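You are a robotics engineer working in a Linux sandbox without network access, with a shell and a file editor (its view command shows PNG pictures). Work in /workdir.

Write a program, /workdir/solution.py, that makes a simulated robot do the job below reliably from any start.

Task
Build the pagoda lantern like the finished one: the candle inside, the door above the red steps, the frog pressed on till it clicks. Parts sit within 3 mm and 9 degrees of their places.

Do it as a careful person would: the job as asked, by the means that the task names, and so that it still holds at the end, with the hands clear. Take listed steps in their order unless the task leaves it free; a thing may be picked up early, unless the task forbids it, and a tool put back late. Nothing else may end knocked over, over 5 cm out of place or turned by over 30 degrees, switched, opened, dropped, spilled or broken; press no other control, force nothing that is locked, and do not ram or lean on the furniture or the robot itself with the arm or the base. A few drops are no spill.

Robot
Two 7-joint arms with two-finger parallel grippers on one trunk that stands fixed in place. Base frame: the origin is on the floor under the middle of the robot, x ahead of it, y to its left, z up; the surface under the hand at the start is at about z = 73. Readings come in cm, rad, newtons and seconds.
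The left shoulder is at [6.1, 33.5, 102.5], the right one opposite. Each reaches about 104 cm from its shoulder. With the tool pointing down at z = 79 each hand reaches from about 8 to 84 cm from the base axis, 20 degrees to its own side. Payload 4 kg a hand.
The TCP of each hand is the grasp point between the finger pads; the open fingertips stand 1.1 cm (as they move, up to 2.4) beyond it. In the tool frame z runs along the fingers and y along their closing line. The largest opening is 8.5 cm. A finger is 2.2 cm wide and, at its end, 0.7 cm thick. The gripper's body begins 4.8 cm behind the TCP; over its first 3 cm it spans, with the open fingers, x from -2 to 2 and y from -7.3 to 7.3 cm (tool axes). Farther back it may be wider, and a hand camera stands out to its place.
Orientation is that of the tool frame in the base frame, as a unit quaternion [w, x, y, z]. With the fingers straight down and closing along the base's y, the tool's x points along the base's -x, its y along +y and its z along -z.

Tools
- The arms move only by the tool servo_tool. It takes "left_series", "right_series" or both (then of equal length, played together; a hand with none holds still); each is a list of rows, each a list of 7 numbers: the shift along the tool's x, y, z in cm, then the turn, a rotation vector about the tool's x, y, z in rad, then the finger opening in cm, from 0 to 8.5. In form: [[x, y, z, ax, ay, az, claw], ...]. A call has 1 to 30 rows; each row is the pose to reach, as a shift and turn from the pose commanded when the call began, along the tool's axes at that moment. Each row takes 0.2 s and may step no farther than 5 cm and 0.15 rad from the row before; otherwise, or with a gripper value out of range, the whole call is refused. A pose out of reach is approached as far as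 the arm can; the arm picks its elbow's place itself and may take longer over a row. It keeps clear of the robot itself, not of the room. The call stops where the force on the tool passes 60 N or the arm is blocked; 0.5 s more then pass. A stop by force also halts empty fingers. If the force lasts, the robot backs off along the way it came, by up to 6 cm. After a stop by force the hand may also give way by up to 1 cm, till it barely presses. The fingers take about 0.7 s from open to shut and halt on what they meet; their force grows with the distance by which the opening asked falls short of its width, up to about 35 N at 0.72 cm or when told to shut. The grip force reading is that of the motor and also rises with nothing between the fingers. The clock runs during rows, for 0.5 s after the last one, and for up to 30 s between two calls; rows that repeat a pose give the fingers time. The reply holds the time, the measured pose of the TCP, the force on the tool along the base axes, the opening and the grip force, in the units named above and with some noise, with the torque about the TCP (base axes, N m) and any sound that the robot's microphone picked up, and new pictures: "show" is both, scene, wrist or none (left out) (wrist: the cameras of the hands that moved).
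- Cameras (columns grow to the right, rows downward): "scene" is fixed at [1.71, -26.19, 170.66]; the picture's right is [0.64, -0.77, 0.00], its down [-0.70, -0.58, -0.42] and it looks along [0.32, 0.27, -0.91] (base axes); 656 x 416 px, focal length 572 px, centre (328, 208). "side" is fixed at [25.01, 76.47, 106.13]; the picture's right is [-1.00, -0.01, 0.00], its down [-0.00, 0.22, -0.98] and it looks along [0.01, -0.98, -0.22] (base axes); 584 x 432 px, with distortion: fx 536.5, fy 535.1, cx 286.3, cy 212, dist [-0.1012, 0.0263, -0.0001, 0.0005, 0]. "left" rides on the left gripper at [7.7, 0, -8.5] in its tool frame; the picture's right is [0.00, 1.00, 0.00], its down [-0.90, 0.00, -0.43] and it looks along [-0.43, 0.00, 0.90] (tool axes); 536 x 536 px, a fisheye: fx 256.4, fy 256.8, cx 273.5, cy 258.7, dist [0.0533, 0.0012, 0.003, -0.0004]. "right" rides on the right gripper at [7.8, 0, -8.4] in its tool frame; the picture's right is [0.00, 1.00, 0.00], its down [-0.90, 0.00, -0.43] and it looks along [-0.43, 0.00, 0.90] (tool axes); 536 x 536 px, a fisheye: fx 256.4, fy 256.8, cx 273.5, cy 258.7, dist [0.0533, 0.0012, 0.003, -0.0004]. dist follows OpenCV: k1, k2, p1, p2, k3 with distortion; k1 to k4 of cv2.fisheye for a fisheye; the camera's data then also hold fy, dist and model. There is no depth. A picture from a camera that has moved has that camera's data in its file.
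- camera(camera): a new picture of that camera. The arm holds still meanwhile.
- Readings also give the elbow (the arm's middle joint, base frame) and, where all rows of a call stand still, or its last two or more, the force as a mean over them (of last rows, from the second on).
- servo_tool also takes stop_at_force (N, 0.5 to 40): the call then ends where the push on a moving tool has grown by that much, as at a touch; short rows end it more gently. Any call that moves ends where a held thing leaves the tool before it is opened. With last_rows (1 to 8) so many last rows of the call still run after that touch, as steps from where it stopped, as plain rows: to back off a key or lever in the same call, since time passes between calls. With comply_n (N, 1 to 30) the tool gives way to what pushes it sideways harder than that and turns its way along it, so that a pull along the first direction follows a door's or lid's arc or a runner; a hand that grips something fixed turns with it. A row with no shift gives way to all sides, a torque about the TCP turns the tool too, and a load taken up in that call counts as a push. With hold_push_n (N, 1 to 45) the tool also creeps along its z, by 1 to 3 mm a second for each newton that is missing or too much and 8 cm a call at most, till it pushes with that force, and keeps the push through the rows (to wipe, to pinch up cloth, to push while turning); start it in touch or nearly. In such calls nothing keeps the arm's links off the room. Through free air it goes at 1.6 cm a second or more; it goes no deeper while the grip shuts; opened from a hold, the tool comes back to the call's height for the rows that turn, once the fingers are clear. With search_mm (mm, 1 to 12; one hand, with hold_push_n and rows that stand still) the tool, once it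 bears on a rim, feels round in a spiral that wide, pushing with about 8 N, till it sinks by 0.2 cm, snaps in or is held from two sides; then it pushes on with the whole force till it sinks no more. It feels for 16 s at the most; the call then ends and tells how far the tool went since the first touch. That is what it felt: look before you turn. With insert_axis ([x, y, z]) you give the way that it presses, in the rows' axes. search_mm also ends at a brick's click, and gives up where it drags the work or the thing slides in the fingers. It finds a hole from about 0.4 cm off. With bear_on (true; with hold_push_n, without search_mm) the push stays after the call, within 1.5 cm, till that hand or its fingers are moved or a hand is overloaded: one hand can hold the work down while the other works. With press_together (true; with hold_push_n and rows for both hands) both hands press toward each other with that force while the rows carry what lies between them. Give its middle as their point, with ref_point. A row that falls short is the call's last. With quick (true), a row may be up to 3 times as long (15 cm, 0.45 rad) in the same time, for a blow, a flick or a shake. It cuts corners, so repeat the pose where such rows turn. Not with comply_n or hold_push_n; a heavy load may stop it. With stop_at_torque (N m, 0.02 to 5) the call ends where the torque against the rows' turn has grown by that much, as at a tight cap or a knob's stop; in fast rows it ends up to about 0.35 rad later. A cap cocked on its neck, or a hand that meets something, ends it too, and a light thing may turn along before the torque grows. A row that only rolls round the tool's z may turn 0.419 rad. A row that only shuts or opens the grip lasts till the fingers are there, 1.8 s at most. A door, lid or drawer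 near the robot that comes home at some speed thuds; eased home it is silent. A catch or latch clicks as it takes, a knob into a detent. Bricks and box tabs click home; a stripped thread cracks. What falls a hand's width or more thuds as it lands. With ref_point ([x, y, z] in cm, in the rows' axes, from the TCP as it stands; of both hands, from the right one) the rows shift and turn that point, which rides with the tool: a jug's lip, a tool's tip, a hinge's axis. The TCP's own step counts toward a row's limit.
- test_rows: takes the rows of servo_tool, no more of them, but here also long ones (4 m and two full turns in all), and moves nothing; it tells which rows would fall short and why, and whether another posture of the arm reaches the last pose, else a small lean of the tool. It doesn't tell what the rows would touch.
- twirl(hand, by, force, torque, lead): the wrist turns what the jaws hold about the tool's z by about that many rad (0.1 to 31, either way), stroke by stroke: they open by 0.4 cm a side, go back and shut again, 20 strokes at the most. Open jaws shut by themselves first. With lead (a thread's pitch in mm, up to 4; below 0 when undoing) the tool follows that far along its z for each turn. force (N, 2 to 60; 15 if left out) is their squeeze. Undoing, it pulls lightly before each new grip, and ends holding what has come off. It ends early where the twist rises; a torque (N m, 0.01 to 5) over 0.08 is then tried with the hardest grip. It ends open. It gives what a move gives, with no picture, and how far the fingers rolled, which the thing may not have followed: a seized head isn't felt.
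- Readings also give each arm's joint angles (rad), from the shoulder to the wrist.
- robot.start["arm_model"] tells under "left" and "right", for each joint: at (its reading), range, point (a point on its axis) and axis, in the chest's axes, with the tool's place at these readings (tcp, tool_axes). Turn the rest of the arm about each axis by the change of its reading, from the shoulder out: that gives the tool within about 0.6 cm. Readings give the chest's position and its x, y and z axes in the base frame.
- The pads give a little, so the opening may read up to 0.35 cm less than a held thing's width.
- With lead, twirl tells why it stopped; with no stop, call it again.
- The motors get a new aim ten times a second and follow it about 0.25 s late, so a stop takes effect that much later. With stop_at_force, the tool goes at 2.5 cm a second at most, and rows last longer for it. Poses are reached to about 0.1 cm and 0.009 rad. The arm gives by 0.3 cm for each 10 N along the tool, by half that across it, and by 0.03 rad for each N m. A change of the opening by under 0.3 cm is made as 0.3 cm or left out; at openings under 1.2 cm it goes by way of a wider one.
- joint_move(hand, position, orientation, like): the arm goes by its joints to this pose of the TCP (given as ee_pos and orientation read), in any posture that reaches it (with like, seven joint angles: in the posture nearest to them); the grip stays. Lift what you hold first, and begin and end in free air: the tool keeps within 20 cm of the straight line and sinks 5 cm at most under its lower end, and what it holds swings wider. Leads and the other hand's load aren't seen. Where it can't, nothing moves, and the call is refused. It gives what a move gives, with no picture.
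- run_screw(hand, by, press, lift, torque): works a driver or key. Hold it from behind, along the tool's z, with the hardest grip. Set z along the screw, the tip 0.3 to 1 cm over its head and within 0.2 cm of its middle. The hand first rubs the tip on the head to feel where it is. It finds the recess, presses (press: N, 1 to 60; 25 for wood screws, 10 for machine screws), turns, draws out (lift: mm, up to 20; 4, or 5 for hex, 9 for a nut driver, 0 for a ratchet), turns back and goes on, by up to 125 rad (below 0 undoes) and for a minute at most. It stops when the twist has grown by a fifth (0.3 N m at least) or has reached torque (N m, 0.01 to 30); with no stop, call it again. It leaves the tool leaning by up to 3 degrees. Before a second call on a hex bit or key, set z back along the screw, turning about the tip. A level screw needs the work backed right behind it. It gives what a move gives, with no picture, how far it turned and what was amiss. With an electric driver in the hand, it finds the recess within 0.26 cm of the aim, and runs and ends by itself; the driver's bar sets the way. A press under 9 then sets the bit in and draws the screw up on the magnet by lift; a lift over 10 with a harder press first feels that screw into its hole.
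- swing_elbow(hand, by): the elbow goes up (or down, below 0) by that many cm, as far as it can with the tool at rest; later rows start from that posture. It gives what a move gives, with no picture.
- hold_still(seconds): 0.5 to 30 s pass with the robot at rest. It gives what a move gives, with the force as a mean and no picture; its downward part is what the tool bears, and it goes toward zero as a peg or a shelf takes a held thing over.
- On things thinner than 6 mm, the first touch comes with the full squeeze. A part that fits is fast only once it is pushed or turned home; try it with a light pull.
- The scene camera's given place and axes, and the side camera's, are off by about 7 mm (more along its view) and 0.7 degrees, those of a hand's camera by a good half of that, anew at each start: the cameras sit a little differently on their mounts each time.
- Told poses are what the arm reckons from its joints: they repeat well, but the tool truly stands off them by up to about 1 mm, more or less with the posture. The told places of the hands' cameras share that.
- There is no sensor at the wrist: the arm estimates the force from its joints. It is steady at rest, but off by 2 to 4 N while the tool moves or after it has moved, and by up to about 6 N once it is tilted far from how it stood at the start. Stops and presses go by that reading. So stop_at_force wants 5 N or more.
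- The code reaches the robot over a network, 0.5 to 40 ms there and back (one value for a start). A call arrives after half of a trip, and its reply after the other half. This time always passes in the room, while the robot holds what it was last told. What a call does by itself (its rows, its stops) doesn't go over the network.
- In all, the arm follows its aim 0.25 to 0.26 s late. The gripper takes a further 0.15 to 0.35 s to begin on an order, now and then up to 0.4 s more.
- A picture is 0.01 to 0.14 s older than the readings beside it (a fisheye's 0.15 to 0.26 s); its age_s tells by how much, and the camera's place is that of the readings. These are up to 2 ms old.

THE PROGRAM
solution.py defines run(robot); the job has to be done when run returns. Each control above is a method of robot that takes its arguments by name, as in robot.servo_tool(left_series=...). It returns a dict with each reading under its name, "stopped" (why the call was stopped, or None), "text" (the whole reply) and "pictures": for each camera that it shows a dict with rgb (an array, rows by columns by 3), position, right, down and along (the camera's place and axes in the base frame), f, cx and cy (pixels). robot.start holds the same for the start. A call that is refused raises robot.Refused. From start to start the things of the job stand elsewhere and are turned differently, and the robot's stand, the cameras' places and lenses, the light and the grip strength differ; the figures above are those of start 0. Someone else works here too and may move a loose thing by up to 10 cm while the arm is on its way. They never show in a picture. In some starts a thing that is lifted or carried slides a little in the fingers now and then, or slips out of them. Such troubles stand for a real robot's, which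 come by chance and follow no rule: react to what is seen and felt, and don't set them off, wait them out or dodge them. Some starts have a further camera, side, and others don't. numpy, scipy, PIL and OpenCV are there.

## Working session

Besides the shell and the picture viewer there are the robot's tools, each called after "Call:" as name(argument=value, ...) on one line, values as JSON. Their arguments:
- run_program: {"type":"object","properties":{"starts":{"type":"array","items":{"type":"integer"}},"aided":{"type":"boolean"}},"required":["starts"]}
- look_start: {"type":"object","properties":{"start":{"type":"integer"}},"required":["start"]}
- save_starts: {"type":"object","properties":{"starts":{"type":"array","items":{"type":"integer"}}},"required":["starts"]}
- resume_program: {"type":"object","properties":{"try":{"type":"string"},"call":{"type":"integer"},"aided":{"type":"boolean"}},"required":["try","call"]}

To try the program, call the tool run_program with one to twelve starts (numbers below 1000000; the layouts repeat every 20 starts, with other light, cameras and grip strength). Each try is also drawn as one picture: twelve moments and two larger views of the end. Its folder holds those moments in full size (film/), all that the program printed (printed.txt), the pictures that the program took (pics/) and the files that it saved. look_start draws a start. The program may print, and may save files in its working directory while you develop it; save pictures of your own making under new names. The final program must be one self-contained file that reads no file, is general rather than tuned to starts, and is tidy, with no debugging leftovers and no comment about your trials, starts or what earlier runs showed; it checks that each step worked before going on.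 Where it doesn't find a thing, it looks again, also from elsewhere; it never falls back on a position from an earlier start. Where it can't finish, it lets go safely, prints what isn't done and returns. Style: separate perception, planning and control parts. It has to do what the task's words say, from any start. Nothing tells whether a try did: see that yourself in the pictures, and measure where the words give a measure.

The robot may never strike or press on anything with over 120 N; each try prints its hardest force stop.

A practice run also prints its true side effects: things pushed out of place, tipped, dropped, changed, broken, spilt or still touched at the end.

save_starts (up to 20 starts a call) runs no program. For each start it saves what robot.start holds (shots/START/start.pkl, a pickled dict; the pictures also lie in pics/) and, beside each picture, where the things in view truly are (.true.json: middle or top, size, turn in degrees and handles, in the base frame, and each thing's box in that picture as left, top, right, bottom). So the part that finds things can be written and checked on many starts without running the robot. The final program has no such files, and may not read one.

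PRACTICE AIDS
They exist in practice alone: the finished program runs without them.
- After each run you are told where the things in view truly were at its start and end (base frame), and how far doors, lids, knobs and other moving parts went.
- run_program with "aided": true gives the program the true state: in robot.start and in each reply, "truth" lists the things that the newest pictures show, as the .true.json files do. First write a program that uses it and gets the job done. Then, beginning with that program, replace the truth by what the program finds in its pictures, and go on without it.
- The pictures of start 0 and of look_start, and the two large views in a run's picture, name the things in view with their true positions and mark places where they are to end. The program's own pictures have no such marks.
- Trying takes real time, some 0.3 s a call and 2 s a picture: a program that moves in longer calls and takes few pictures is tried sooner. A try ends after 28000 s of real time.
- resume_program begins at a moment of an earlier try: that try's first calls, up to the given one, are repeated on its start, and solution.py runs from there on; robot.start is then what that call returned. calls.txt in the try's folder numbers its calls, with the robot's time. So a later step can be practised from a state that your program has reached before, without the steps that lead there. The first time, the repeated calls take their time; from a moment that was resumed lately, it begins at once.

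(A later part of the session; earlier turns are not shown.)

```bash
cd /workdir; ls; ls src dev runs; cat build.sh; wc -l src/*; cat src/a_shapes.py
```

```text
build.sh
dev
lantern.py
lst.py
pics
runs
shots
solution.py
src
start0
t.py
dev:
__pycache__
base.py
calib.py
cam.py
cams9.pkl
col.pkl
colors.py
data.py
draw.py
fix0.pkl
geo.py
mont.py
mounts9.pkl
plantest.py
tune.py

runs:
002_start0
003_start0
004_start4
005_start24
005_start4
005_start5
005_start6
006_start44
007_start4
009_start1
009_start10
009_start11
009_start12
009_start2
009_start34
009_start8
009_start9

src:
a_shapes.py
b_camera.py
c_find.py
d_world.py
e_plan.py
#!/bin/sh
cd /workdir; python - <<'P'
import glob
open('lantern.py','w').write('\n\n'.join(open(f).read() for f in sorted(glob.glob('src/*.py'))))
P
  229 src/a_shapes.py
  155 src/b_camera.py
  262 src/c_find.py
  111 src/d_world.py
  297 src/e_plan.py
 1054 total
"""Builds the pagoda lantern from its loose parts, guided by the two hand cameras.

Lengths are in cm, angles in rad. A pose is a 4 x 4 matrix. A part's own frame has its origin
under the middle of its foot, z up and x toward its front (steps, door, the frog's head).
"""
import itertools
from dataclasses import dataclass, field
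from functools import cache, cached_property

import cv2
import numpy as np
from scipy import ndimage
from scipy.optimize import least_squares
from scipy.spatial import ConvexHull
from scipy.spatial.transform import Rotation

TABLE = 73.0
UP = np.array([0.0, 0.0, 1.0])
QUARTER = np.pi / 2
WOOD, STONE, WHITE, RED, TAN, SAGE, JADE, MOSS, LIME, DARK, BAMBOO, CLOTH = range(12)


# ---------------------------------------------------------------------------------- geometry

def turn(vector):
    return Rotation.from_rotvec(vector).as_matrix()


def turn_vector(matrix):
    return Rotation.from_matrix(matrix[..., :3, :3]).as_rotvec()


def pose(position=(0, 0, 0), rotation=np.eye(3)):
    matrix = np.eye(4)
    matrix[:3, :3], matrix[:3, 3] = rotation, position
    return matrix


def upright(position, yaw):
    return pose(position, turn(UP * yaw))


def shifted(matrix, shift):
    return pose(matrix[:3, 3] + shift, matrix[:3, :3])


def apply(matrix, points):
    return points @ matrix[:3, :3].T + matrix[:3, 3]


def yaw_of(matrix):
    return np.arctan2(matrix[1, 0] - matrix[0, 1], matrix[0, 0] + matrix[1, 1])


def tilt_of(matrix):
    return np.arccos(np.clip(matrix[2, 2], -1, 1))


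def wrap(angle, period=2 * np.pi):
    return (angle + period / 2) % period - period / 2


def unit(vectors):
    return vectors / (np.linalg.norm(vectors, axis=-1, keepdims=True) + 1e-12)


def ring(z, half, corner):
    """Outline of a square with round corners; a circle where corner equals half."""
    angles = np.linspace(0, QUARTER, 7 if corner > 1 else 3 if corner > 0.1 else 1)
    arc = np.column_stack([half - corner + corner * np.cos(angles),
                           half - corner + corner * np.sin(angles), np.full(len(angles), z)])
    return np.vstack([arc @ turn(UP * k * QUARTER).T for k in range(4)])


def block(bottom, top, half, corner=0.0, bevel=0.0, foot=0.0):
    """A square block with round corners, bevelled at its top and at its foot."""
    levels = (bottom, 0.7 * foot), (bottom + foot, 0), (top - bevel, 0), (top - 0.3 * bevel, 0.3 * bevel), (top, bevel)
    return np.vstack([ring(z, half - inset, max(corner - inset, 0)) for z, inset in levels])


def box(xs, ys, zs):
    return np.array(list(itertools.product(xs, ys, zs)), float)


def blob(centre, radii, pitch=0.0):
    around, along = np.meshgrid(np.arange(8) * np.pi / 4, np.linspace(-1.2, 1.2, 5))
    ball = np.stack([np.cos(around) * np.cos(along), np.sin(around) * np.cos(along), np.sin(along)], -1)
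    return (ball.reshape(-1, 3) * radii) @ turn([0, -pitch, 0]).T + centre


def eaves(half, corner, hem, lift, lip, neck, height):
    """Convex pieces of a square roof whose corners curl up."""
    angles = np.array([np.pi / 8, np.pi / 4])
    edge = np.vstack([np.column_stack([np.full(4, half), np.linspace(0, half - corner, 4)]),
                      half - corner + corner * np.column_stack([np.cos(angles), np.sin(angles)])])
    cuts = []
    for point in edge:
        rise, out = hem + lift * (point[1] / edge[-1, 1]) ** 2.5, point / point.max()
        cuts.append([[*(point - inset * lip * out), rise + up * lip]
                     for inset, up in ((0.5, 0), (0.15, 0.15), (0, 0.5), (0.15, 0.85), (0.5, 1))]
                    + [[*(neck * out), 0], [*(neck * out), 0.9 * height]])
    cuts = np.array(cuts)
    mirrored = cuts[:, :, [1, 0, 2]]
    pieces = [np.vstack([*cuts[:2], *cuts[:2] * [1, -1, 1]]), np.vstack(cuts[1:3]),
              np.vstack(mirrored[1:3]), np.vstack([*cuts[2:], *mirrored[2:]])]
    return [piece @ turn(UP * k * QUARTER).T for k in range(4) for piece in pieces]


class Shape:
    """A body made of convex pieces, each of one material."""

    def __init__(self, pieces, spacing=0.55):
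        self.pieces = [(material, points[ConvexHull(points).vertices]) for material, points in pieces]
        self.materials = np.array([material for material, _ in pieces])
        self.corners = np.vstack([points for _, points in self.pieces])
        self.centre = (self.corners.min(0) + self.corners.max(0)) / 2
        self.radius = np.linalg.norm(self.corners - self.centre, axis=1).max()
        planes, edges, sides, owners, faces = [], [], [], [], []
        for index, (_, points) in enumerate(self.pieces):
            hull = ConvexHull(points)
            normals = hull.equations[:, :3]
            planes.append(np.unique(hull.equations.round(4), axis=0))
            faces += [(points[face], normal, index) for face, normal in zip(hull.simplices, normals)]
            for face, corner in np.ndindex(hull.neighbors.shape):
                other = hull.neighbors[face, corner]
                if face < other and normals[face] @ normals[other] < 0.9999:
                    edges.append(points[np.delete(hull.simplices[face], corner)])
                    sides.append(normals[[face, other]])
                    owners.append(index)
        self.starts = np.cumsum([0] + [len(p) for p in planes[:-1]])
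        self.planes = np.vstack(planes)
        self.edges, self.sides, self.owners = np.array(edges), np.array(sides), np.array(owners)
        self.faces, self.spacing = faces, spacing

    @cached_property
    def skin(self):
        """Evenly spread points of the outer surface, with their normals, materials and areas."""
        triangles, normals, owners = (np.array(column) for column in zip(*self.faces))
        areas = np.linalg.norm(np.cross(*(triangles[:, 1:] - triangles[:, :1]).transpose(1, 0, 2)), axis=1) / 2
        count = int(12 * areas.sum() / self.spacing ** 2)
        chosen = np.searchsorted(np.cumsum(areas), (np.arange(count) + 0.5) * areas.sum() / count)
        points = np.einsum('ij,ijk->ik', np.random.default_rng(0).dirichlet([1, 1, 1], count), triangles[chosen])
        outside = self.depth(points + 0.03 * normals[chosen]) > 0
        points, chosen = points[outside], chosen[outside]
        keys = np.column_stack([np.floor(points / self.spacing), np.round(normals[chosen] * 0.8),
                                self.materials[owners[chosen]]])
        keys, group, sizes = np.unique(keys, axis=0, return_inverse=True, return_counts=True)
        sums = np.zeros((len(keys), 6))
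        np.add.at(sums, group.ravel(), np.hstack([points, normals[chosen]]))
        return sums[:, :3] / sizes[:, None], unit(sums[:, 3:]), keys[:, -1].astype(int), sizes * areas.sum() / count

    def depth(self, points):
        """About how far points lie outside the body; below zero inside."""
        heights = points.astype(np.float32) @ self.planes[:, :3].T.astype(np.float32) + self.planes[:, 3].astype(np.float32)
        return np.maximum.reduceat(heights, self.starts, axis=1).min(1)

    def cast(self, origin, rays):
        """Distance along each ray to the body (inf for a miss) and the material met."""
        slopes = (rays @ self.planes[:, :3].T).astype(np.float32) + np.float32(1e-9)
        lengths = -(self.planes[:, :3] @ origin + self.planes[:, 3]).astype(np.float32) / slopes
        enter = np.maximum.reduceat(np.where(slopes < 0, lengths, -np.inf), self.starts, axis=1)
        leave = np.minimum.reduceat(np.where(slopes > 0, lengths, np.inf), self.starts, axis=1)
        enter[(enter > leave) | (enter < 0)] = np.inf
        return enter.min(1), self.materials[enter.argmin(1)]


# ---------------------------------------------------------------------------------- the parts

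@dataclass(eq=False)
class Kind:
    """One kind of part: its shape, its seat in the lantern and where the fingers take it."""
    name: str
    shape: Shape
    level: float            # height of its foot above the table in the finished lantern
    width: float            # across the faces that are gripped
    grip: float             # height of the fingertips above its foot
    symmetry: float         # turn that leaves it looking the same; 0 for any turn
    round: bool = False

    @property
    def outline_turn(self):
        """The turn that leaves its outline the same; 0 for any turn."""
        return 0.0 if self.round else QUARTER


def lantern_kinds():
    steps = np.vstack([box((3.9, 5.55), (-1.56, 1.56), (1.26, 1.55)), box((3.9, 4.15), (-1.56, 1.56), (2.6,))])
    plinth = [(STONE, block(0, 1.26, 5.46, 1.0, 0.2, 0.12)), (STONE, block(1.26, 2.6, 3.9, 0.7, 0.2)), (RED, steps),
              (STONE, block(2.6, 3.7, 1.2, 0.3, 0.2))]
    column = [(STONE, block(0, 4.43, 2.08, 0.39, 0.19, 0.12)), (STONE, block(4.4, 5.5, 0.9, 0.25, 0.2))]
    floor = [(STONE, np.vstack([ring(0, 2.05, 0.3), block(1.15, 2.26, 2.88, 0.54, 0.17)])), (TAN, block(2.26, 2.93, 2.04))]
    candle = [(RED, block(0, 2.32, 1.54, 1.54))]
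    chamber = [(WHITE, block(0, 5.4, 2.69)), (TAN, block(5.4, 6.43, 1.01, 0.15, 0.1))]
    large_roof = ([(SAGE, piece) for piece in eaves(5.21, 0.93, 0.2, 0.82, 0.56, 2.0, 2.35)]
                  + [(SAGE, block(2.0, 3.5, 2.0, 0.3, 0.15)), (SAGE, block(3.5, 4.6, 0.75, 0.2, 0.15))])
    storey = [(WHITE, block(0, 3.04, 1.62, 0.35, 0.15, 0.17)), (WHITE, block(3.0, 4.1, 0.65, 0.15, 0.15))]
    small_roof = ([(JADE, piece) for piece in eaves(3.74, 0.8, 0.07, 0.69, 0.62, 1.4, 2.1)]
                  + [(JADE, block(1.8, 3.3, 1.4, 0.2, 0.1)), (TAN, blob((0, 0, 3.85), (0.36, 0.36, 0.38)))])
    frog = [(MOSS, block(0, 1.55, 1.71, 1.71, 0.59, 0.3)),
            (LIME, blob((0.1, 0, 2.55), (1.45, 0.55, 0.55), 0.45)), (LIME, blob((-0.65, 0, 1.9), (0.7, 1.05, 0.55)))]
    return [Kind('plinth', Shape(plinth), 0.0, 7.8, 1.4, 2 * np.pi),
            Kind('column', Shape(column), 2.6, 4.2, 1.5, QUARTER),
            Kind('floor', Shape(floor), 7.0, 5.8, 0.4, QUARTER),
            Kind('candle', Shape(candle, 0.4), 9.3, 3.1, 1.0, 0.0, round=True),
            Kind('chamber', Shape(chamber), 9.3, 5.4, 2.0, 2 * np.pi),
            Kind('large roof', Shape(large_roof), 14.7, 4.0, 2.45, QUARTER),
            Kind('storey', Shape(storey, 0.4), 18.2, 3.2, 0.6, QUARTER),
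            Kind('small roof', Shape(small_roof), 21.2, 2.8, 2.15, QUARTER),
            Kind('frog', Shape(frog, 0.3), 24.5, 3.36, 0.2, 2 * np.pi, round=True)]


KINDS = PLINTH, COLUMN, FLOOR, CANDLE, CHAMBER, LARGE_ROOF, STOREY, SMALL_ROOF, FROG = lantern_kinds()


def fingertip(opening):
    """How far the fingertips stand beyond the TCP."""
    return np.sqrt(5.75 ** 2 - (opening / 2 - 0.55) ** 2) - 3.3


def hand_pieces(opening):
    """Convex pieces of the gripper as its own camera sees it, in the tool frame."""
    tip, gap = fingertip(opening), opening / 2
    pieces = [np.vstack([box((-1.2, 1.2), (-3.6, 3.6), (-4.9,)), box((-3.5, 3.5), (-5, 5), (-9.5,))])]
    for side in (-1, 1):
        pieces += [np.vstack([box((-1.1, 1.1), (side * gap, side * (gap + 0.75)), (tip,)),
                              box((-1.2, 1.2), (side * gap, side * (gap + 1.5)), (tip - 3.9,))]),
                   np.vstack([box((-1.3, 1.3), (side * (gap + 0.1), side * (gap + 3.2)), (tip - 4.1,)),
                              box((-2, 2), (side * 0.5, side * (5.3 + 0.4 * gap)), (-7.5, -9.5))])]
    return pieces
```

```bash
cd /workdir; cat src/b_camera.py; cat src/c_find.py
```

```text
# ---------------------------------------------------------------------------------- perception: cameras

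# Each material against the table's wood, in log units: redness, blueness and brightness; their
# spreads; and how redness and blueness follow the brightness.
LOOKS = np.array([
    [0.00, 0.01, -0.02, 0.018, 0.028, 0.15, -0.07, 0.12],     # wood
    [-0.04, -0.07, 0.30, 0.020, 0.032, 0.26, -0.06, 0.08],    # stone
    [-0.19, 0.21, 0.65, 0.025, 0.035, 0.38, -0.05, 0.05],     # white
    [0.86, 0.11, -0.46, 0.200, 0.080, 0.45, -0.27, 0.10],     # red
    [-0.10, -0.17, 0.50, 0.018, 0.055, 0.28, -0.06, 0.10],    # tan
    [-0.36, -0.04, 0.20, 0.030, 0.030, 0.25, 0.04, 0.15],     # sage
    [-0.54, -0.06, 0.05, 0.060, 0.045, 0.25, 0.08, 0.19],     # jade
    [-0.52, -0.42, -0.10, 0.110, 0.140, 0.35, 0.14, 0.30],    # moss
    [-0.41, -0.69, 0.43, 0.045, 0.130, 0.24, -0.02, 0.15],    # lime
    [-0.10, 0.12, -1.10, 0.100, 0.100, 0.40, 0.00, 0.00],     # dark
    [-0.06, -0.22, 0.63, 0.012, 0.025, 0.14, -0.06, 0.13],    # bamboo
    [-0.40, 0.55, 0.00, 0.120, 0.200, 0.45, 0.10, -0.20],     # blue cloth
], np.float32)


class View:
    """One picture of a hand camera, with the tool's pose and opening at that moment."""

    def __init__(self, picture, mount_error, tool, opening):
        self.rgb, self.tool, self.opening = picture['rgb'], tool, opening
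        axes = np.column_stack([picture['right'], picture['down'], picture['along']])
        self.told = pose(picture['position'], Rotation.from_matrix(axes).as_matrix())
        self.focal = np.array([picture['f'], picture['fy']])
        self.middle = np.array([picture['cx'], picture['cy']])
        self.lens = np.array([*picture['dist'][:4][::-1], 1.0])
        self.mount(mount_error)

    def mount(self, error):
        true = self.told @ pose(error[:3], turn(error[3:]))
        self.eye, self.axes = true[:3, 3], true[:3, :3]

    def project(self, points):
        local = (points - self.eye) @ self.axes
        aside = np.hypot(local[..., 0], local[..., 1]) + 1e-9
        angle = np.arctan2(aside, local[..., 2])
        radius = angle * np.polyval(self.lens, np.minimum(angle, 1.5) ** 2)
        return local[..., :2] * (radius / aside)[..., None] * self.focal + self.middle

    def local_rays(self, pixels):
        plane = (pixels - self.middle) / self.focal
        radius = angle = np.linalg.norm(plane, axis=-1)
        for _ in range(6):
            angle = radius / np.polyval(self.lens, angle ** 2)
        return np.concatenate([unit(plane) * np.sin(angle)[..., None], np.cos(angle)[..., None]], -1)

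    def on_table(self, pixels):
        rays = self.local_rays(pixels) @ self.axes.T
        return self.eye + rays * ((TABLE - self.eye[2]) / np.minimum(rays[..., 2], -0.05))[..., None]

    def pixels(self):
        return np.indices(self.rgb.shape[:2])[::-1].transpose(1, 2, 0).astype(float)

    def cover(self, pieces, margin):
        """Mask of the pixels that these convex pieces (points in the base frame) may hide."""
        mask = np.zeros(self.rgb.shape[:2], np.uint8)
        for points in pieces:
            points = points[:: 1 + len(points) // 40]
            between = np.concatenate([(share * points[:, None] + (1 - share) * points).reshape(-1, 3) for share in (0.25, 0.5)])
            ahead = between[unit(between - self.eye) @ self.axes[:, 2] > 0.1]
            if len(ahead) > 2:
                outline = cv2.convexHull(self.project(ahead).astype(np.float32))
                cv2.fillConvexPoly(mask, np.round(outline).astype(np.int32), 1)
        return cv2.dilate(mask, cv2.getStructuringElement(cv2.MORPH_ELLIPSE, (2 * margin + 1,) * 2)) > 0

    @cached_property
    def clear(self):
        """Mask of the pixels that show the room: inside the lens's circle and not behind the gripper."""
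        inside = np.linalg.norm(self.pixels() - self.middle, axis=-1) < 1.05 * self.focal[0]
        inside[[0, -1]] = inside[:, [0, -1]] = False
        return inside & ~self.cover([apply(self.tool, piece) for piece in hand_pieces(self.opening)], 2)

    @cached_property
    def wood(self):
        """The table's colour in this picture: the middle one of the smooth browns below the camera."""
        smooth = cv2.GaussianBlur(self.rgb.astype(np.float32), (0, 0), 1.5) + 6
        red, green, blue = np.log(smooth).transpose(2, 0, 1)
        near = np.linalg.norm((self.on_table(self.pixels()) - self.eye)[..., :2], axis=-1) < 45
        brown = (red - green > 0.1) & (red - green < 0.35) & (green - blue > 0.08) & (green - blue < 0.33)
        chosen = self.clear & near & brown & (np.abs(green - cv2.blur(green, (9, 9))) < 0.03)
        return np.median(smooth[chosen if chosen.sum() > 500 else self.clear], axis=0)

    @cached_property
    def tint(self):
        """The picture in units of the wood's colour."""
        return (cv2.GaussianBlur(self.rgb.astype(np.float32), (0, 0), 0.8) + 6) / self.wood

    @cached_property
    def chances(self):
        """For each material, the chance that a pixel shows it."""
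        red, green, blue = np.log(self.tint).transpose(2, 0, 1)
        likely = []
        for redness, blueness, brightness, *spreads, red_slope, blue_slope in LOOKS:
            lit = green - brightness
            gaps = red - green - redness - red_slope * lit, blue - green - blueness - blue_slope * lit, lit
            likely.append((1 + sum((gap / spread) ** 2 for gap, spread in zip(gaps, spreads)) / 6) ** -4.5 / np.prod(spreads))
        likely = np.array(likely)
        return likely / likely.sum(0)

    def sample(self, image, pixels):
        """Values of an image of this view at pixels (rows, columns, 2); zero outside the picture."""
        return cv2.remap(image, pixels.astype(np.float32), None, cv2.INTER_LINEAR)


def grid(xs, ys, z):
    x, y = np.meshgrid(xs, ys, indexing='ij')
    return np.dstack([x, y, np.full(x.shape, z)])


def landmarks(view, spot):
    """SIFT features round a spot of the table: their places on it, their rays and their descriptors."""
    span = np.arange(-16, 16, 0.06)
    places = grid(spot[0] + span, spot[1] + span, TABLE + 1)
    pixels = view.project(places).astype(np.float32)
    flat = cv2.remap(cv2.cvtColor(view.rgb, cv2.COLOR_RGB2GRAY), pixels, None, cv2.INTER_CUBIC)
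    flat = np.clip(flat * (100 / view.wood[1]), 0, 255).astype(np.uint8)
    usable = view.sample(cv2.erode(view.clear.astype(np.uint8), np.ones((21, 21))), pixels)
    sift = cv2.SIFT_create(1500, contrastThreshold=0.012, enable_precise_upscale=True)
    points, descriptors = sift.detectAndCompute(flat, usable)
    if len(points) < 2:
        return None
    at = np.float32([point.pt for point in points])[:, None]
    return at[:, 0] * 0.06, view.local_rays(view.sample(pixels, at)[:, 0]), descriptors


def calibrate(views, spot):
    """The mount error that makes the views agree on what they share, and how many matches bear it out."""
    marked = [(view, marks) for view in views if (marks := landmarks(view, spot))]
    pairs = []
    for (first, a), (second, b) in itertools.combinations(marked, 2):
        matches = [(best.queryIdx, best.trainIdx) for best, rival in cv2.BFMatcher().knnMatch(a[2], b[2], k=2)
                   if best.distance < 0.75 * rival.distance]
        if matches and np.linalg.norm(first.eye - second.eye) > 2:
            i, j = np.array(matches).T
            near = np.linalg.norm(a[0][i] - b[0][j], axis=1) < 3.5
            pairs.append((first, second, a[1][i[near]], b[1][j[near]]))

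    def misfit(error):
        for view in views:
            view.mount(error)
        gaps = [0.3 * error / np.repeat([0.4, 0.007], 3)]
        for first, second, a, b in pairs:
            a, b, base = a @ first.axes.T, b @ second.axes.T, second.eye - first.eye
            spread = np.sqrt((np.cross(base, a) ** 2 + np.cross(base, b) ** 2).sum(1) / 2)
            gaps.append(np.cross(a, b) @ base / spread * first.focal[0] * np.sqrt(40 / max(len(a), 40)))
        return np.concatenate(gaps)

    error = np.zeros(6)
    for scale in (3, 0.5):
        error = least_squares(misfit, error, loss='cauchy', f_scale=scale, x_scale=np.repeat([1, 0.02], 3)).x
    return error, int((np.abs(misfit(error)[6:]) < 0.6).sum())
# ---------------------------------------------------------------------------------- perception: finding things

@dataclass
class Table:
    """The table top's extent; the wall stands along its far edge."""
    low: np.ndarray
    high: np.ndarray

    def inset(self, points):
        """How far points lie inside the edge."""
        return np.minimum(points[..., :2] - self.low, self.high - points[..., :2]).min(-1)


def flat_chances(views, places, materials):
    """The mean chance over the views that these places show one of the materials, and how many see them."""
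    total, seen = 0, 0
    for view in views:
        pixels = view.project(places)
        total = total + view.sample(view.chances[materials].sum(0) * view.clear, pixels)
        seen = seen + view.sample(view.clear.astype(np.float32), pixels)
    return total / np.maximum(seen, 0.5), seen


def find_table(views):
    places = grid(np.arange(5, 100, 0.25), np.arange(-70, 70, 0.25), TABLE)
    wood = ndimage.binary_opening(flat_chances(views, places, [WOOD])[0] > 0.5, iterations=4)
    labels, count = ndimage.label(wood)
    if not count:
        return None
    top = places[labels == 1 + np.bincount(labels.ravel())[1:].argmax()][:, :2]
    return Table(np.percentile(top, 0.3, axis=0), np.percentile(top, 99.7, axis=0))


def material_kinship():
    """How much a pixel of the second material speaks for a surface of the first."""
    kinship = np.full((len(LOOKS),) * 2, -0.5, np.float32)
    kinship[:, WOOD], kinship[:, DARK] = -1, 0
    kinship[STONE, TAN] = kinship[TAN, STONE] = 0.2
    kinship[MOSS, LIME] = kinship[LIME, MOSS] = 0.5
    np.fill_diagonal(kinship, 1)
    return kinship


KINSHIP = material_kinship()


class Evidence:
    """What some views say about where a shape is, leaving out the pixels that known things account for."""

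    def __init__(self, views, table, known=()):
        self.views, self.table = views, table
        self.free = [view.clear.copy() for view in views]
        for shape, place in known:
            self.claim(shape, place)

    def claim(self, shape, place):
        for view, free in zip(self.views, self.free):
            free &= ~view.cover([apply(place, points) for _, points in shape.pieces], 1)

    @cached_property
    def votes(self):
        """For each view and material, how much each pixel speaks for it. Wall and floor don't count as white."""
        maps = [np.tensordot(KINSHIP, view.chances, 1) for view in self.views]
        for view, votes in zip(self.views, maps):
            room = self.table.inset(view.on_table(view.pixels())) < 0.7
            votes[WHITE][room] = np.minimum(votes[WHITE][room], 0)
        return maps

    def ask(self, index, points, materials):
        """The votes of one view for these materials at these points, and where it has a say."""
        pixels = np.rint(self.views[index].project(points)).astype(int)
        free = self.free[index]
        row, column = pixels[..., 1].clip(0, free.shape[0] - 1), pixels[..., 0].clip(0, free.shape[1] - 1)
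        return self.votes[index][materials, row, column] * free[row, column], free[row, column]

    def support(self, shape, rotation, positions, budget=2000):
        """Area (cm2 a view) that agrees with the shape at each position, less the area that disagrees."""
        stride = 1 + len(shape.skin[0]) // (2 * budget)
        points, normals, materials, areas = (column[::stride] for column in shape.skin)
        total = np.zeros(len(positions))
        for index, view in enumerate(self.views):
            facing = np.maximum(unit(view.eye - positions - rotation @ shape.centre) @ rotation @ normals.T, 0)
            shown = facing.max(0) > 0
            votes, _ = self.ask(index, positions[:, None] + points[shown] @ rotation.T, materials[shown])
            total += (votes * facing[:, shown]) @ areas[shown] * stride
        return total / len(self.views)

    def agreement(self, shape, place):
        """From -1 to 1, how well the shape is borne out where it can be seen; and how much of it can be."""
        points, normals, materials, areas = shape.skin
        agreed, seen, whole = 0, 1e-3, 1e-3
        for index, view in enumerate(self.views):
            eye = apply(np.linalg.inv(place), view.eye)
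            weights = np.maximum((unit(eye - points) * normals).sum(1), 0) * areas
            front = weights > 0
            weights[front] *= shape.cast(eye, unit(points[front] - eye))[0] > np.linalg.norm(points[front] - eye, axis=1) - 0.4
            votes, free = self.ask(index, apply(place, points), materials)
            agreed, seen, whole = agreed + weights @ votes, seen + weights @ free, whole + weights.sum()
        return agreed / seen, seen / whole

    def climb(self, shape, place, step, swing):
        """Slides and turns the shape on the table to where it is best supported."""
        offsets = grid(np.arange(-2, 3), np.arange(-2, 3), 0).reshape(-1, 3)
        pivot = shape.centre * UP
        for budget in (100, 200, 400, 800):
            tries = []
            for yaw in (0, -swing, swing) if swing else (0,):
                rotation = turn(UP * yaw) @ place[:3, :3]
                positions = apply(place, pivot) - rotation @ pivot + step * offsets
                scores = self.support(shape, rotation, positions, budget)
                tries.append((scores.max(), pose(positions[scores.argmax()], rotation)))
            score, place = max(tries, key=lambda entry: entry[0])
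            step, swing = step / 2, swing / 2
        return score, place

    def search(self, shape, rest, symmetry, near=None, reach=np.inf):
        """The best supported place of a shape that lies in the rest pose, anywhere or near a point."""
        step = np.clip(shape.radius / 3, 0.9, 2.0)
        centres = grid(*(np.arange(low + 1, high - 1, step) for low, high in zip(self.table.low, self.table.high)), TABLE).reshape(-1, 3)
        if near is not None:
            centres = centres[np.linalg.norm(centres[:, :2] - near[:2], axis=1) < reach]
        if not len(centres):
            return -np.inf, rest
        middle = apply(rest, shape.centre * UP) * (1 - UP)
        turns = [upright((0, 0, 0), yaw) @ shifted(rest, -middle) for yaw in np.arange(0, max(symmetry, 0.1) - 0.01, np.pi / 6)]
        rough = self.support(shape, turns[0][:3, :3], centres + turns[0][:3, 3], 40)
        results = []
        for _ in range(3):
            gaps = np.linalg.norm(centres - centres[rough.argmax()], axis=1)
            nearby = centres[gaps < 2.3 * step]
            scores = np.array([self.support(shape, each[:3, :3], nearby + each[:3, 3], 150) for each in turns])
            which, where = np.unravel_index(scores.argmax(), scores.shape)
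            results.append(self.climb(shape, shifted(turns[which], nearby[where]), step / 2.5, 0.2 if symmetry else 0))
            rough[gaps < 1.5 * shape.radius] = -np.inf
        return max(results, key=lambda entry: entry[0])


# ---------------------------------------------------------------------------------- perception: exact poses

def outline(shape, place, view):
    """Points of the shape's visible edges, in its own frame, with their outward directions and materials."""
    eye = apply(np.linalg.inv(place), view.eye)
    facing = np.einsum('ijk,ik->ij', shape.sides, unit(eye - shape.edges[:, 0]))
    rim = (facing[:, 0] > 0) != (facing[:, 1] > 0)
    lengths = np.linalg.norm(shape.edges[:, 1] - shape.edges[:, 0], axis=1) * rim
    spacing = 3 * np.linalg.norm(eye - shape.centre) / view.focal[0]
    along = np.arange(spacing / 2, lengths.sum(), spacing)
    edge = np.searchsorted(np.cumsum(lengths), along)
    start, run = shape.edges[edge, 0], shape.edges[edge, 1] - shape.edges[edge, 0]
    points = start + run * ((along - np.cumsum(lengths)[edge]) / lengths[edge] + 1)[:, None]
    outward = unit(np.cross(run, points - eye))
    outward *= np.sign((outward * shape.sides[edge].sum(1)).sum(1))[:, None]
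    materials = shape.materials[shape.owners[edge]]
    distance, beyond = shape.cast(eye, unit(points + 0.08 * outward - eye))
    behind = distance - np.linalg.norm(points - eye, axis=1)
    keep = (behind > -0.15) & ((beyond != materials) | np.isinf(behind)) & (materials != LIME)
    return points[keep], outward[keep], materials[keep]


def edge_offsets(view, free, pixels, normals, materials, reach):
    """How far along each normal the picture shows that material's edge, and how plainly (0 to 1)."""
    steps = np.arange(-reach - 4, reach + 4.01, 0.5)
    tangents = normals[:, ::-1] * [1, -1]
    strips = [pixels[:, None] + steps[:, None] * normals[:, None] + aside * tangents[:, None] for aside in (-3, -1.5, 0, 1.5, 3)]
    red, green, blue = np.mean([view.sample(view.tint, strip) for strip in strips], axis=0).transpose(2, 0, 1)
    change = ndimage.gaussian_filter1d(np.array([0.25 * green, red - green, blue - green]), 1.5, axis=2, order=1)
    own = np.zeros(green.shape)
    for material in np.unique(materials):
        kin = view.chances[KINSHIP[material] >= 0.5].sum(0)
        own[materials == material] = np.mean([view.sample(kin, strip[materials == material]) for strip in strips], axis=0)
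    drop = ndimage.correlate1d(own, np.r_[np.ones(6), np.zeros(5), -np.ones(6)] / 6, axis=1)
    strength = np.linalg.norm(change, axis=0)
    merit = strength * (0.1 + np.maximum(drop, 0)) * np.exp(-0.5 * (steps / reach) ** 2) * (np.abs(steps) <= reach)
    best, rows = merit.argmax(1).clip(2, len(steps) - 3), np.arange(len(pixels))
    best += strength[rows[:, None], best[:, None] + [-1, 0, 1]].argmax(1) - 1
    before, peak, after = (strength[rows, best + k] for k in (-1, 0, 1))
    offsets = steps[best] + 0.5 * np.clip(0.5 * (before - after) / np.minimum(before - 2 * peak + after, -1e-6), -1, 1)
    usable = view.sample(free.astype(np.float32), strips[2])[:, np.abs(steps) <= 2].min(1) > 0.5
    return offsets, usable * np.clip(peak / 0.02, 0, 1) * np.clip(0.15 + drop[rows, best], 0, 1)


def fit(shape, place, evidence, slack, reaches=(7, 5, 3, 3), expected=None):
    """Moves the shape till its edges lie on those in the pictures.

    slack tells how far it may be from the expected pose: three shifts and three turns, in that pose's axes.
    Returns the pose and how much plain edge then fits.
    """
    expected = place if expected is None else expected
    centre = expected @ pose(shape.centre)

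    def posed(change):
        return centre @ pose(change[:3], turn(change[3:])) @ pose(-shape.centre)

    start = np.linalg.inv(centre) @ place @ pose(shape.centre)
    change, slack, merit = np.r_[start[:3, 3], turn_vector(start)], np.maximum(slack, 1e-4), 0.0
    for reach in reaches:
        rows = []
        for view, free in zip(evidence.views, evidence.free):
            place = posed(change)
            points, outward, materials = outline(shape, place, view)
            if len(points):
                pixels = view.project(apply(place, points))
                normals = unit(view.project(apply(place, points + 0.02 * outward)) - pixels)
                slopes = [((view.project(apply(posed(change + 1e-3 * axis), points)) - pixels) * normals).sum(1) * 1e3 for axis in np.eye(6)]
                rows.append(np.column_stack([*slopes, *edge_offsets(view, free, pixels, normals, materials, reach)]))
        if not rows:
            break
        rows = np.vstack(rows)
        slopes, offsets, plain, step = rows[:, :6], rows[:, 6], rows[:, 7], np.zeros(6)
        for scale in (reach, reach / 2, reach / 3, reach / 3):
            weights = 0.15 * plain / (1 + ((offsets - slopes @ step) / scale) ** 2)
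            step = np.linalg.solve(slopes.T * weights @ slopes + np.diag(slack ** -2.0), slopes.T * weights @ offsets - change / slack ** 2)
        change = change + step
        merit = plain @ np.exp(-(offsets - slopes @ step) ** 2 / 2)
    return posed(change), merit


def face_steps(place, evidence):
    """The plinth's pose, turned by quarters so that its front is where the red steps are."""
    turns = [place @ upright((0, 0, 0), k * QUARTER) for k in range(4)]
    red = [flat_chances(evidence.views, apply(each, grid([4.2, 4.6, 5.0], [-1, 0, 1], 2.0)), [RED])[0].mean() for each in turns]
    return turns[int(np.argmax(red))]


def face_door(place, evidence):
    """The chamber's pose, turned by quarters so that its front is the door; and by what margin that is so.

    The door is dark over its whole width, a side has one small window, the back is plain.
    """
    def patch(ys, zs):
        return box((2.69,), ys, zs)[None]

    patches = patch((-1.8, -1.6, 1.6, 1.8), (3.0, 3.4, 3.8)), patch((-0.7, 0.7), (3.5, 3.65, 3.8)), patch((-0.3, 0, 0.3), (2.9, 3.1, 3.3))
    turns, costs = [place @ upright((0, 0, 0), k * QUARTER) for k in range(4)], np.zeros(4)
    for view, free in zip(evidence.views, evidence.free):
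        for k, face in enumerate(turns):
            sight = view.eye - apply(face, np.array([2.69, 0, 3]))
            quality = np.clip((unit(sight) @ face[:3, 0] - 0.25) / 0.2, 0, 1) * min(1, 25 / np.linalg.norm(sight)) ** 2
            pixels = [view.project(apply(face, points)) for points in patches]
            if quality and all(view.sample(free.astype(np.float32), each).min() > 0.5 for each in pixels):
                wall, door, window = (np.log(view.sample(view.tint, each)[..., 1].mean()) for each in pixels)
                door, window = np.clip(abs(wall - door) / 0.4, 0, 1), np.clip(abs(wall - window) / 0.2, 0, 1)
                for front in range(4):
                    costs[front] += quality * (2 * (door - (k == front)) ** 2 + (window - ((k - front) % 4 != 2)) ** 2)
    return turns[int(costs.argmin())], np.sort(costs)[1] - costs.min()


def face_frog(place, evidence, within=np.pi):
    """The frog's pose, turned about its axis to fit its four pale feet and its bright green body."""
    feet = np.vstack([box(np.array([-0.15, 0, 0.15]) + x, np.array([-0.15, 0, 0.15]) + side * y, (1.5,))
                      for x, y in ((1.07, 0.9), (-0.12, 1.38)) for side in (-1, 1)])
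    body = np.array([(1.15, 0, 3.05), (0.9, 0, 3.05), (0.5, 0, 3.0), (-0.5, 0, 2.5), (-1.1, 0, 2.0), (-0.7, 0.7, 2.1), (-0.7, -0.7, 2.1)])
    turns = [place @ upright((0, 0, 0), yaw) for yaw in np.arange(-within, within, 0.02)]
    scores = sum(flat_chances(evidence.views, np.array([apply(each, points) for each in turns]), materials)[0].mean(1)
                 for points, materials in ((feet, [WHITE, SAGE]), (body, [LIME])))
    return turns[int(ndimage.gaussian_filter1d(scores, 3, mode='nearest').argmax())]


@cache
def lantern(count):
    """The shape of the lantern's lowest parts, so many of them, when they sit in their places."""
    return Shape([(material, points + UP * kind.level) for kind in KINDS[:count] for material, points in kind.shape.pieces], 0.8)
```

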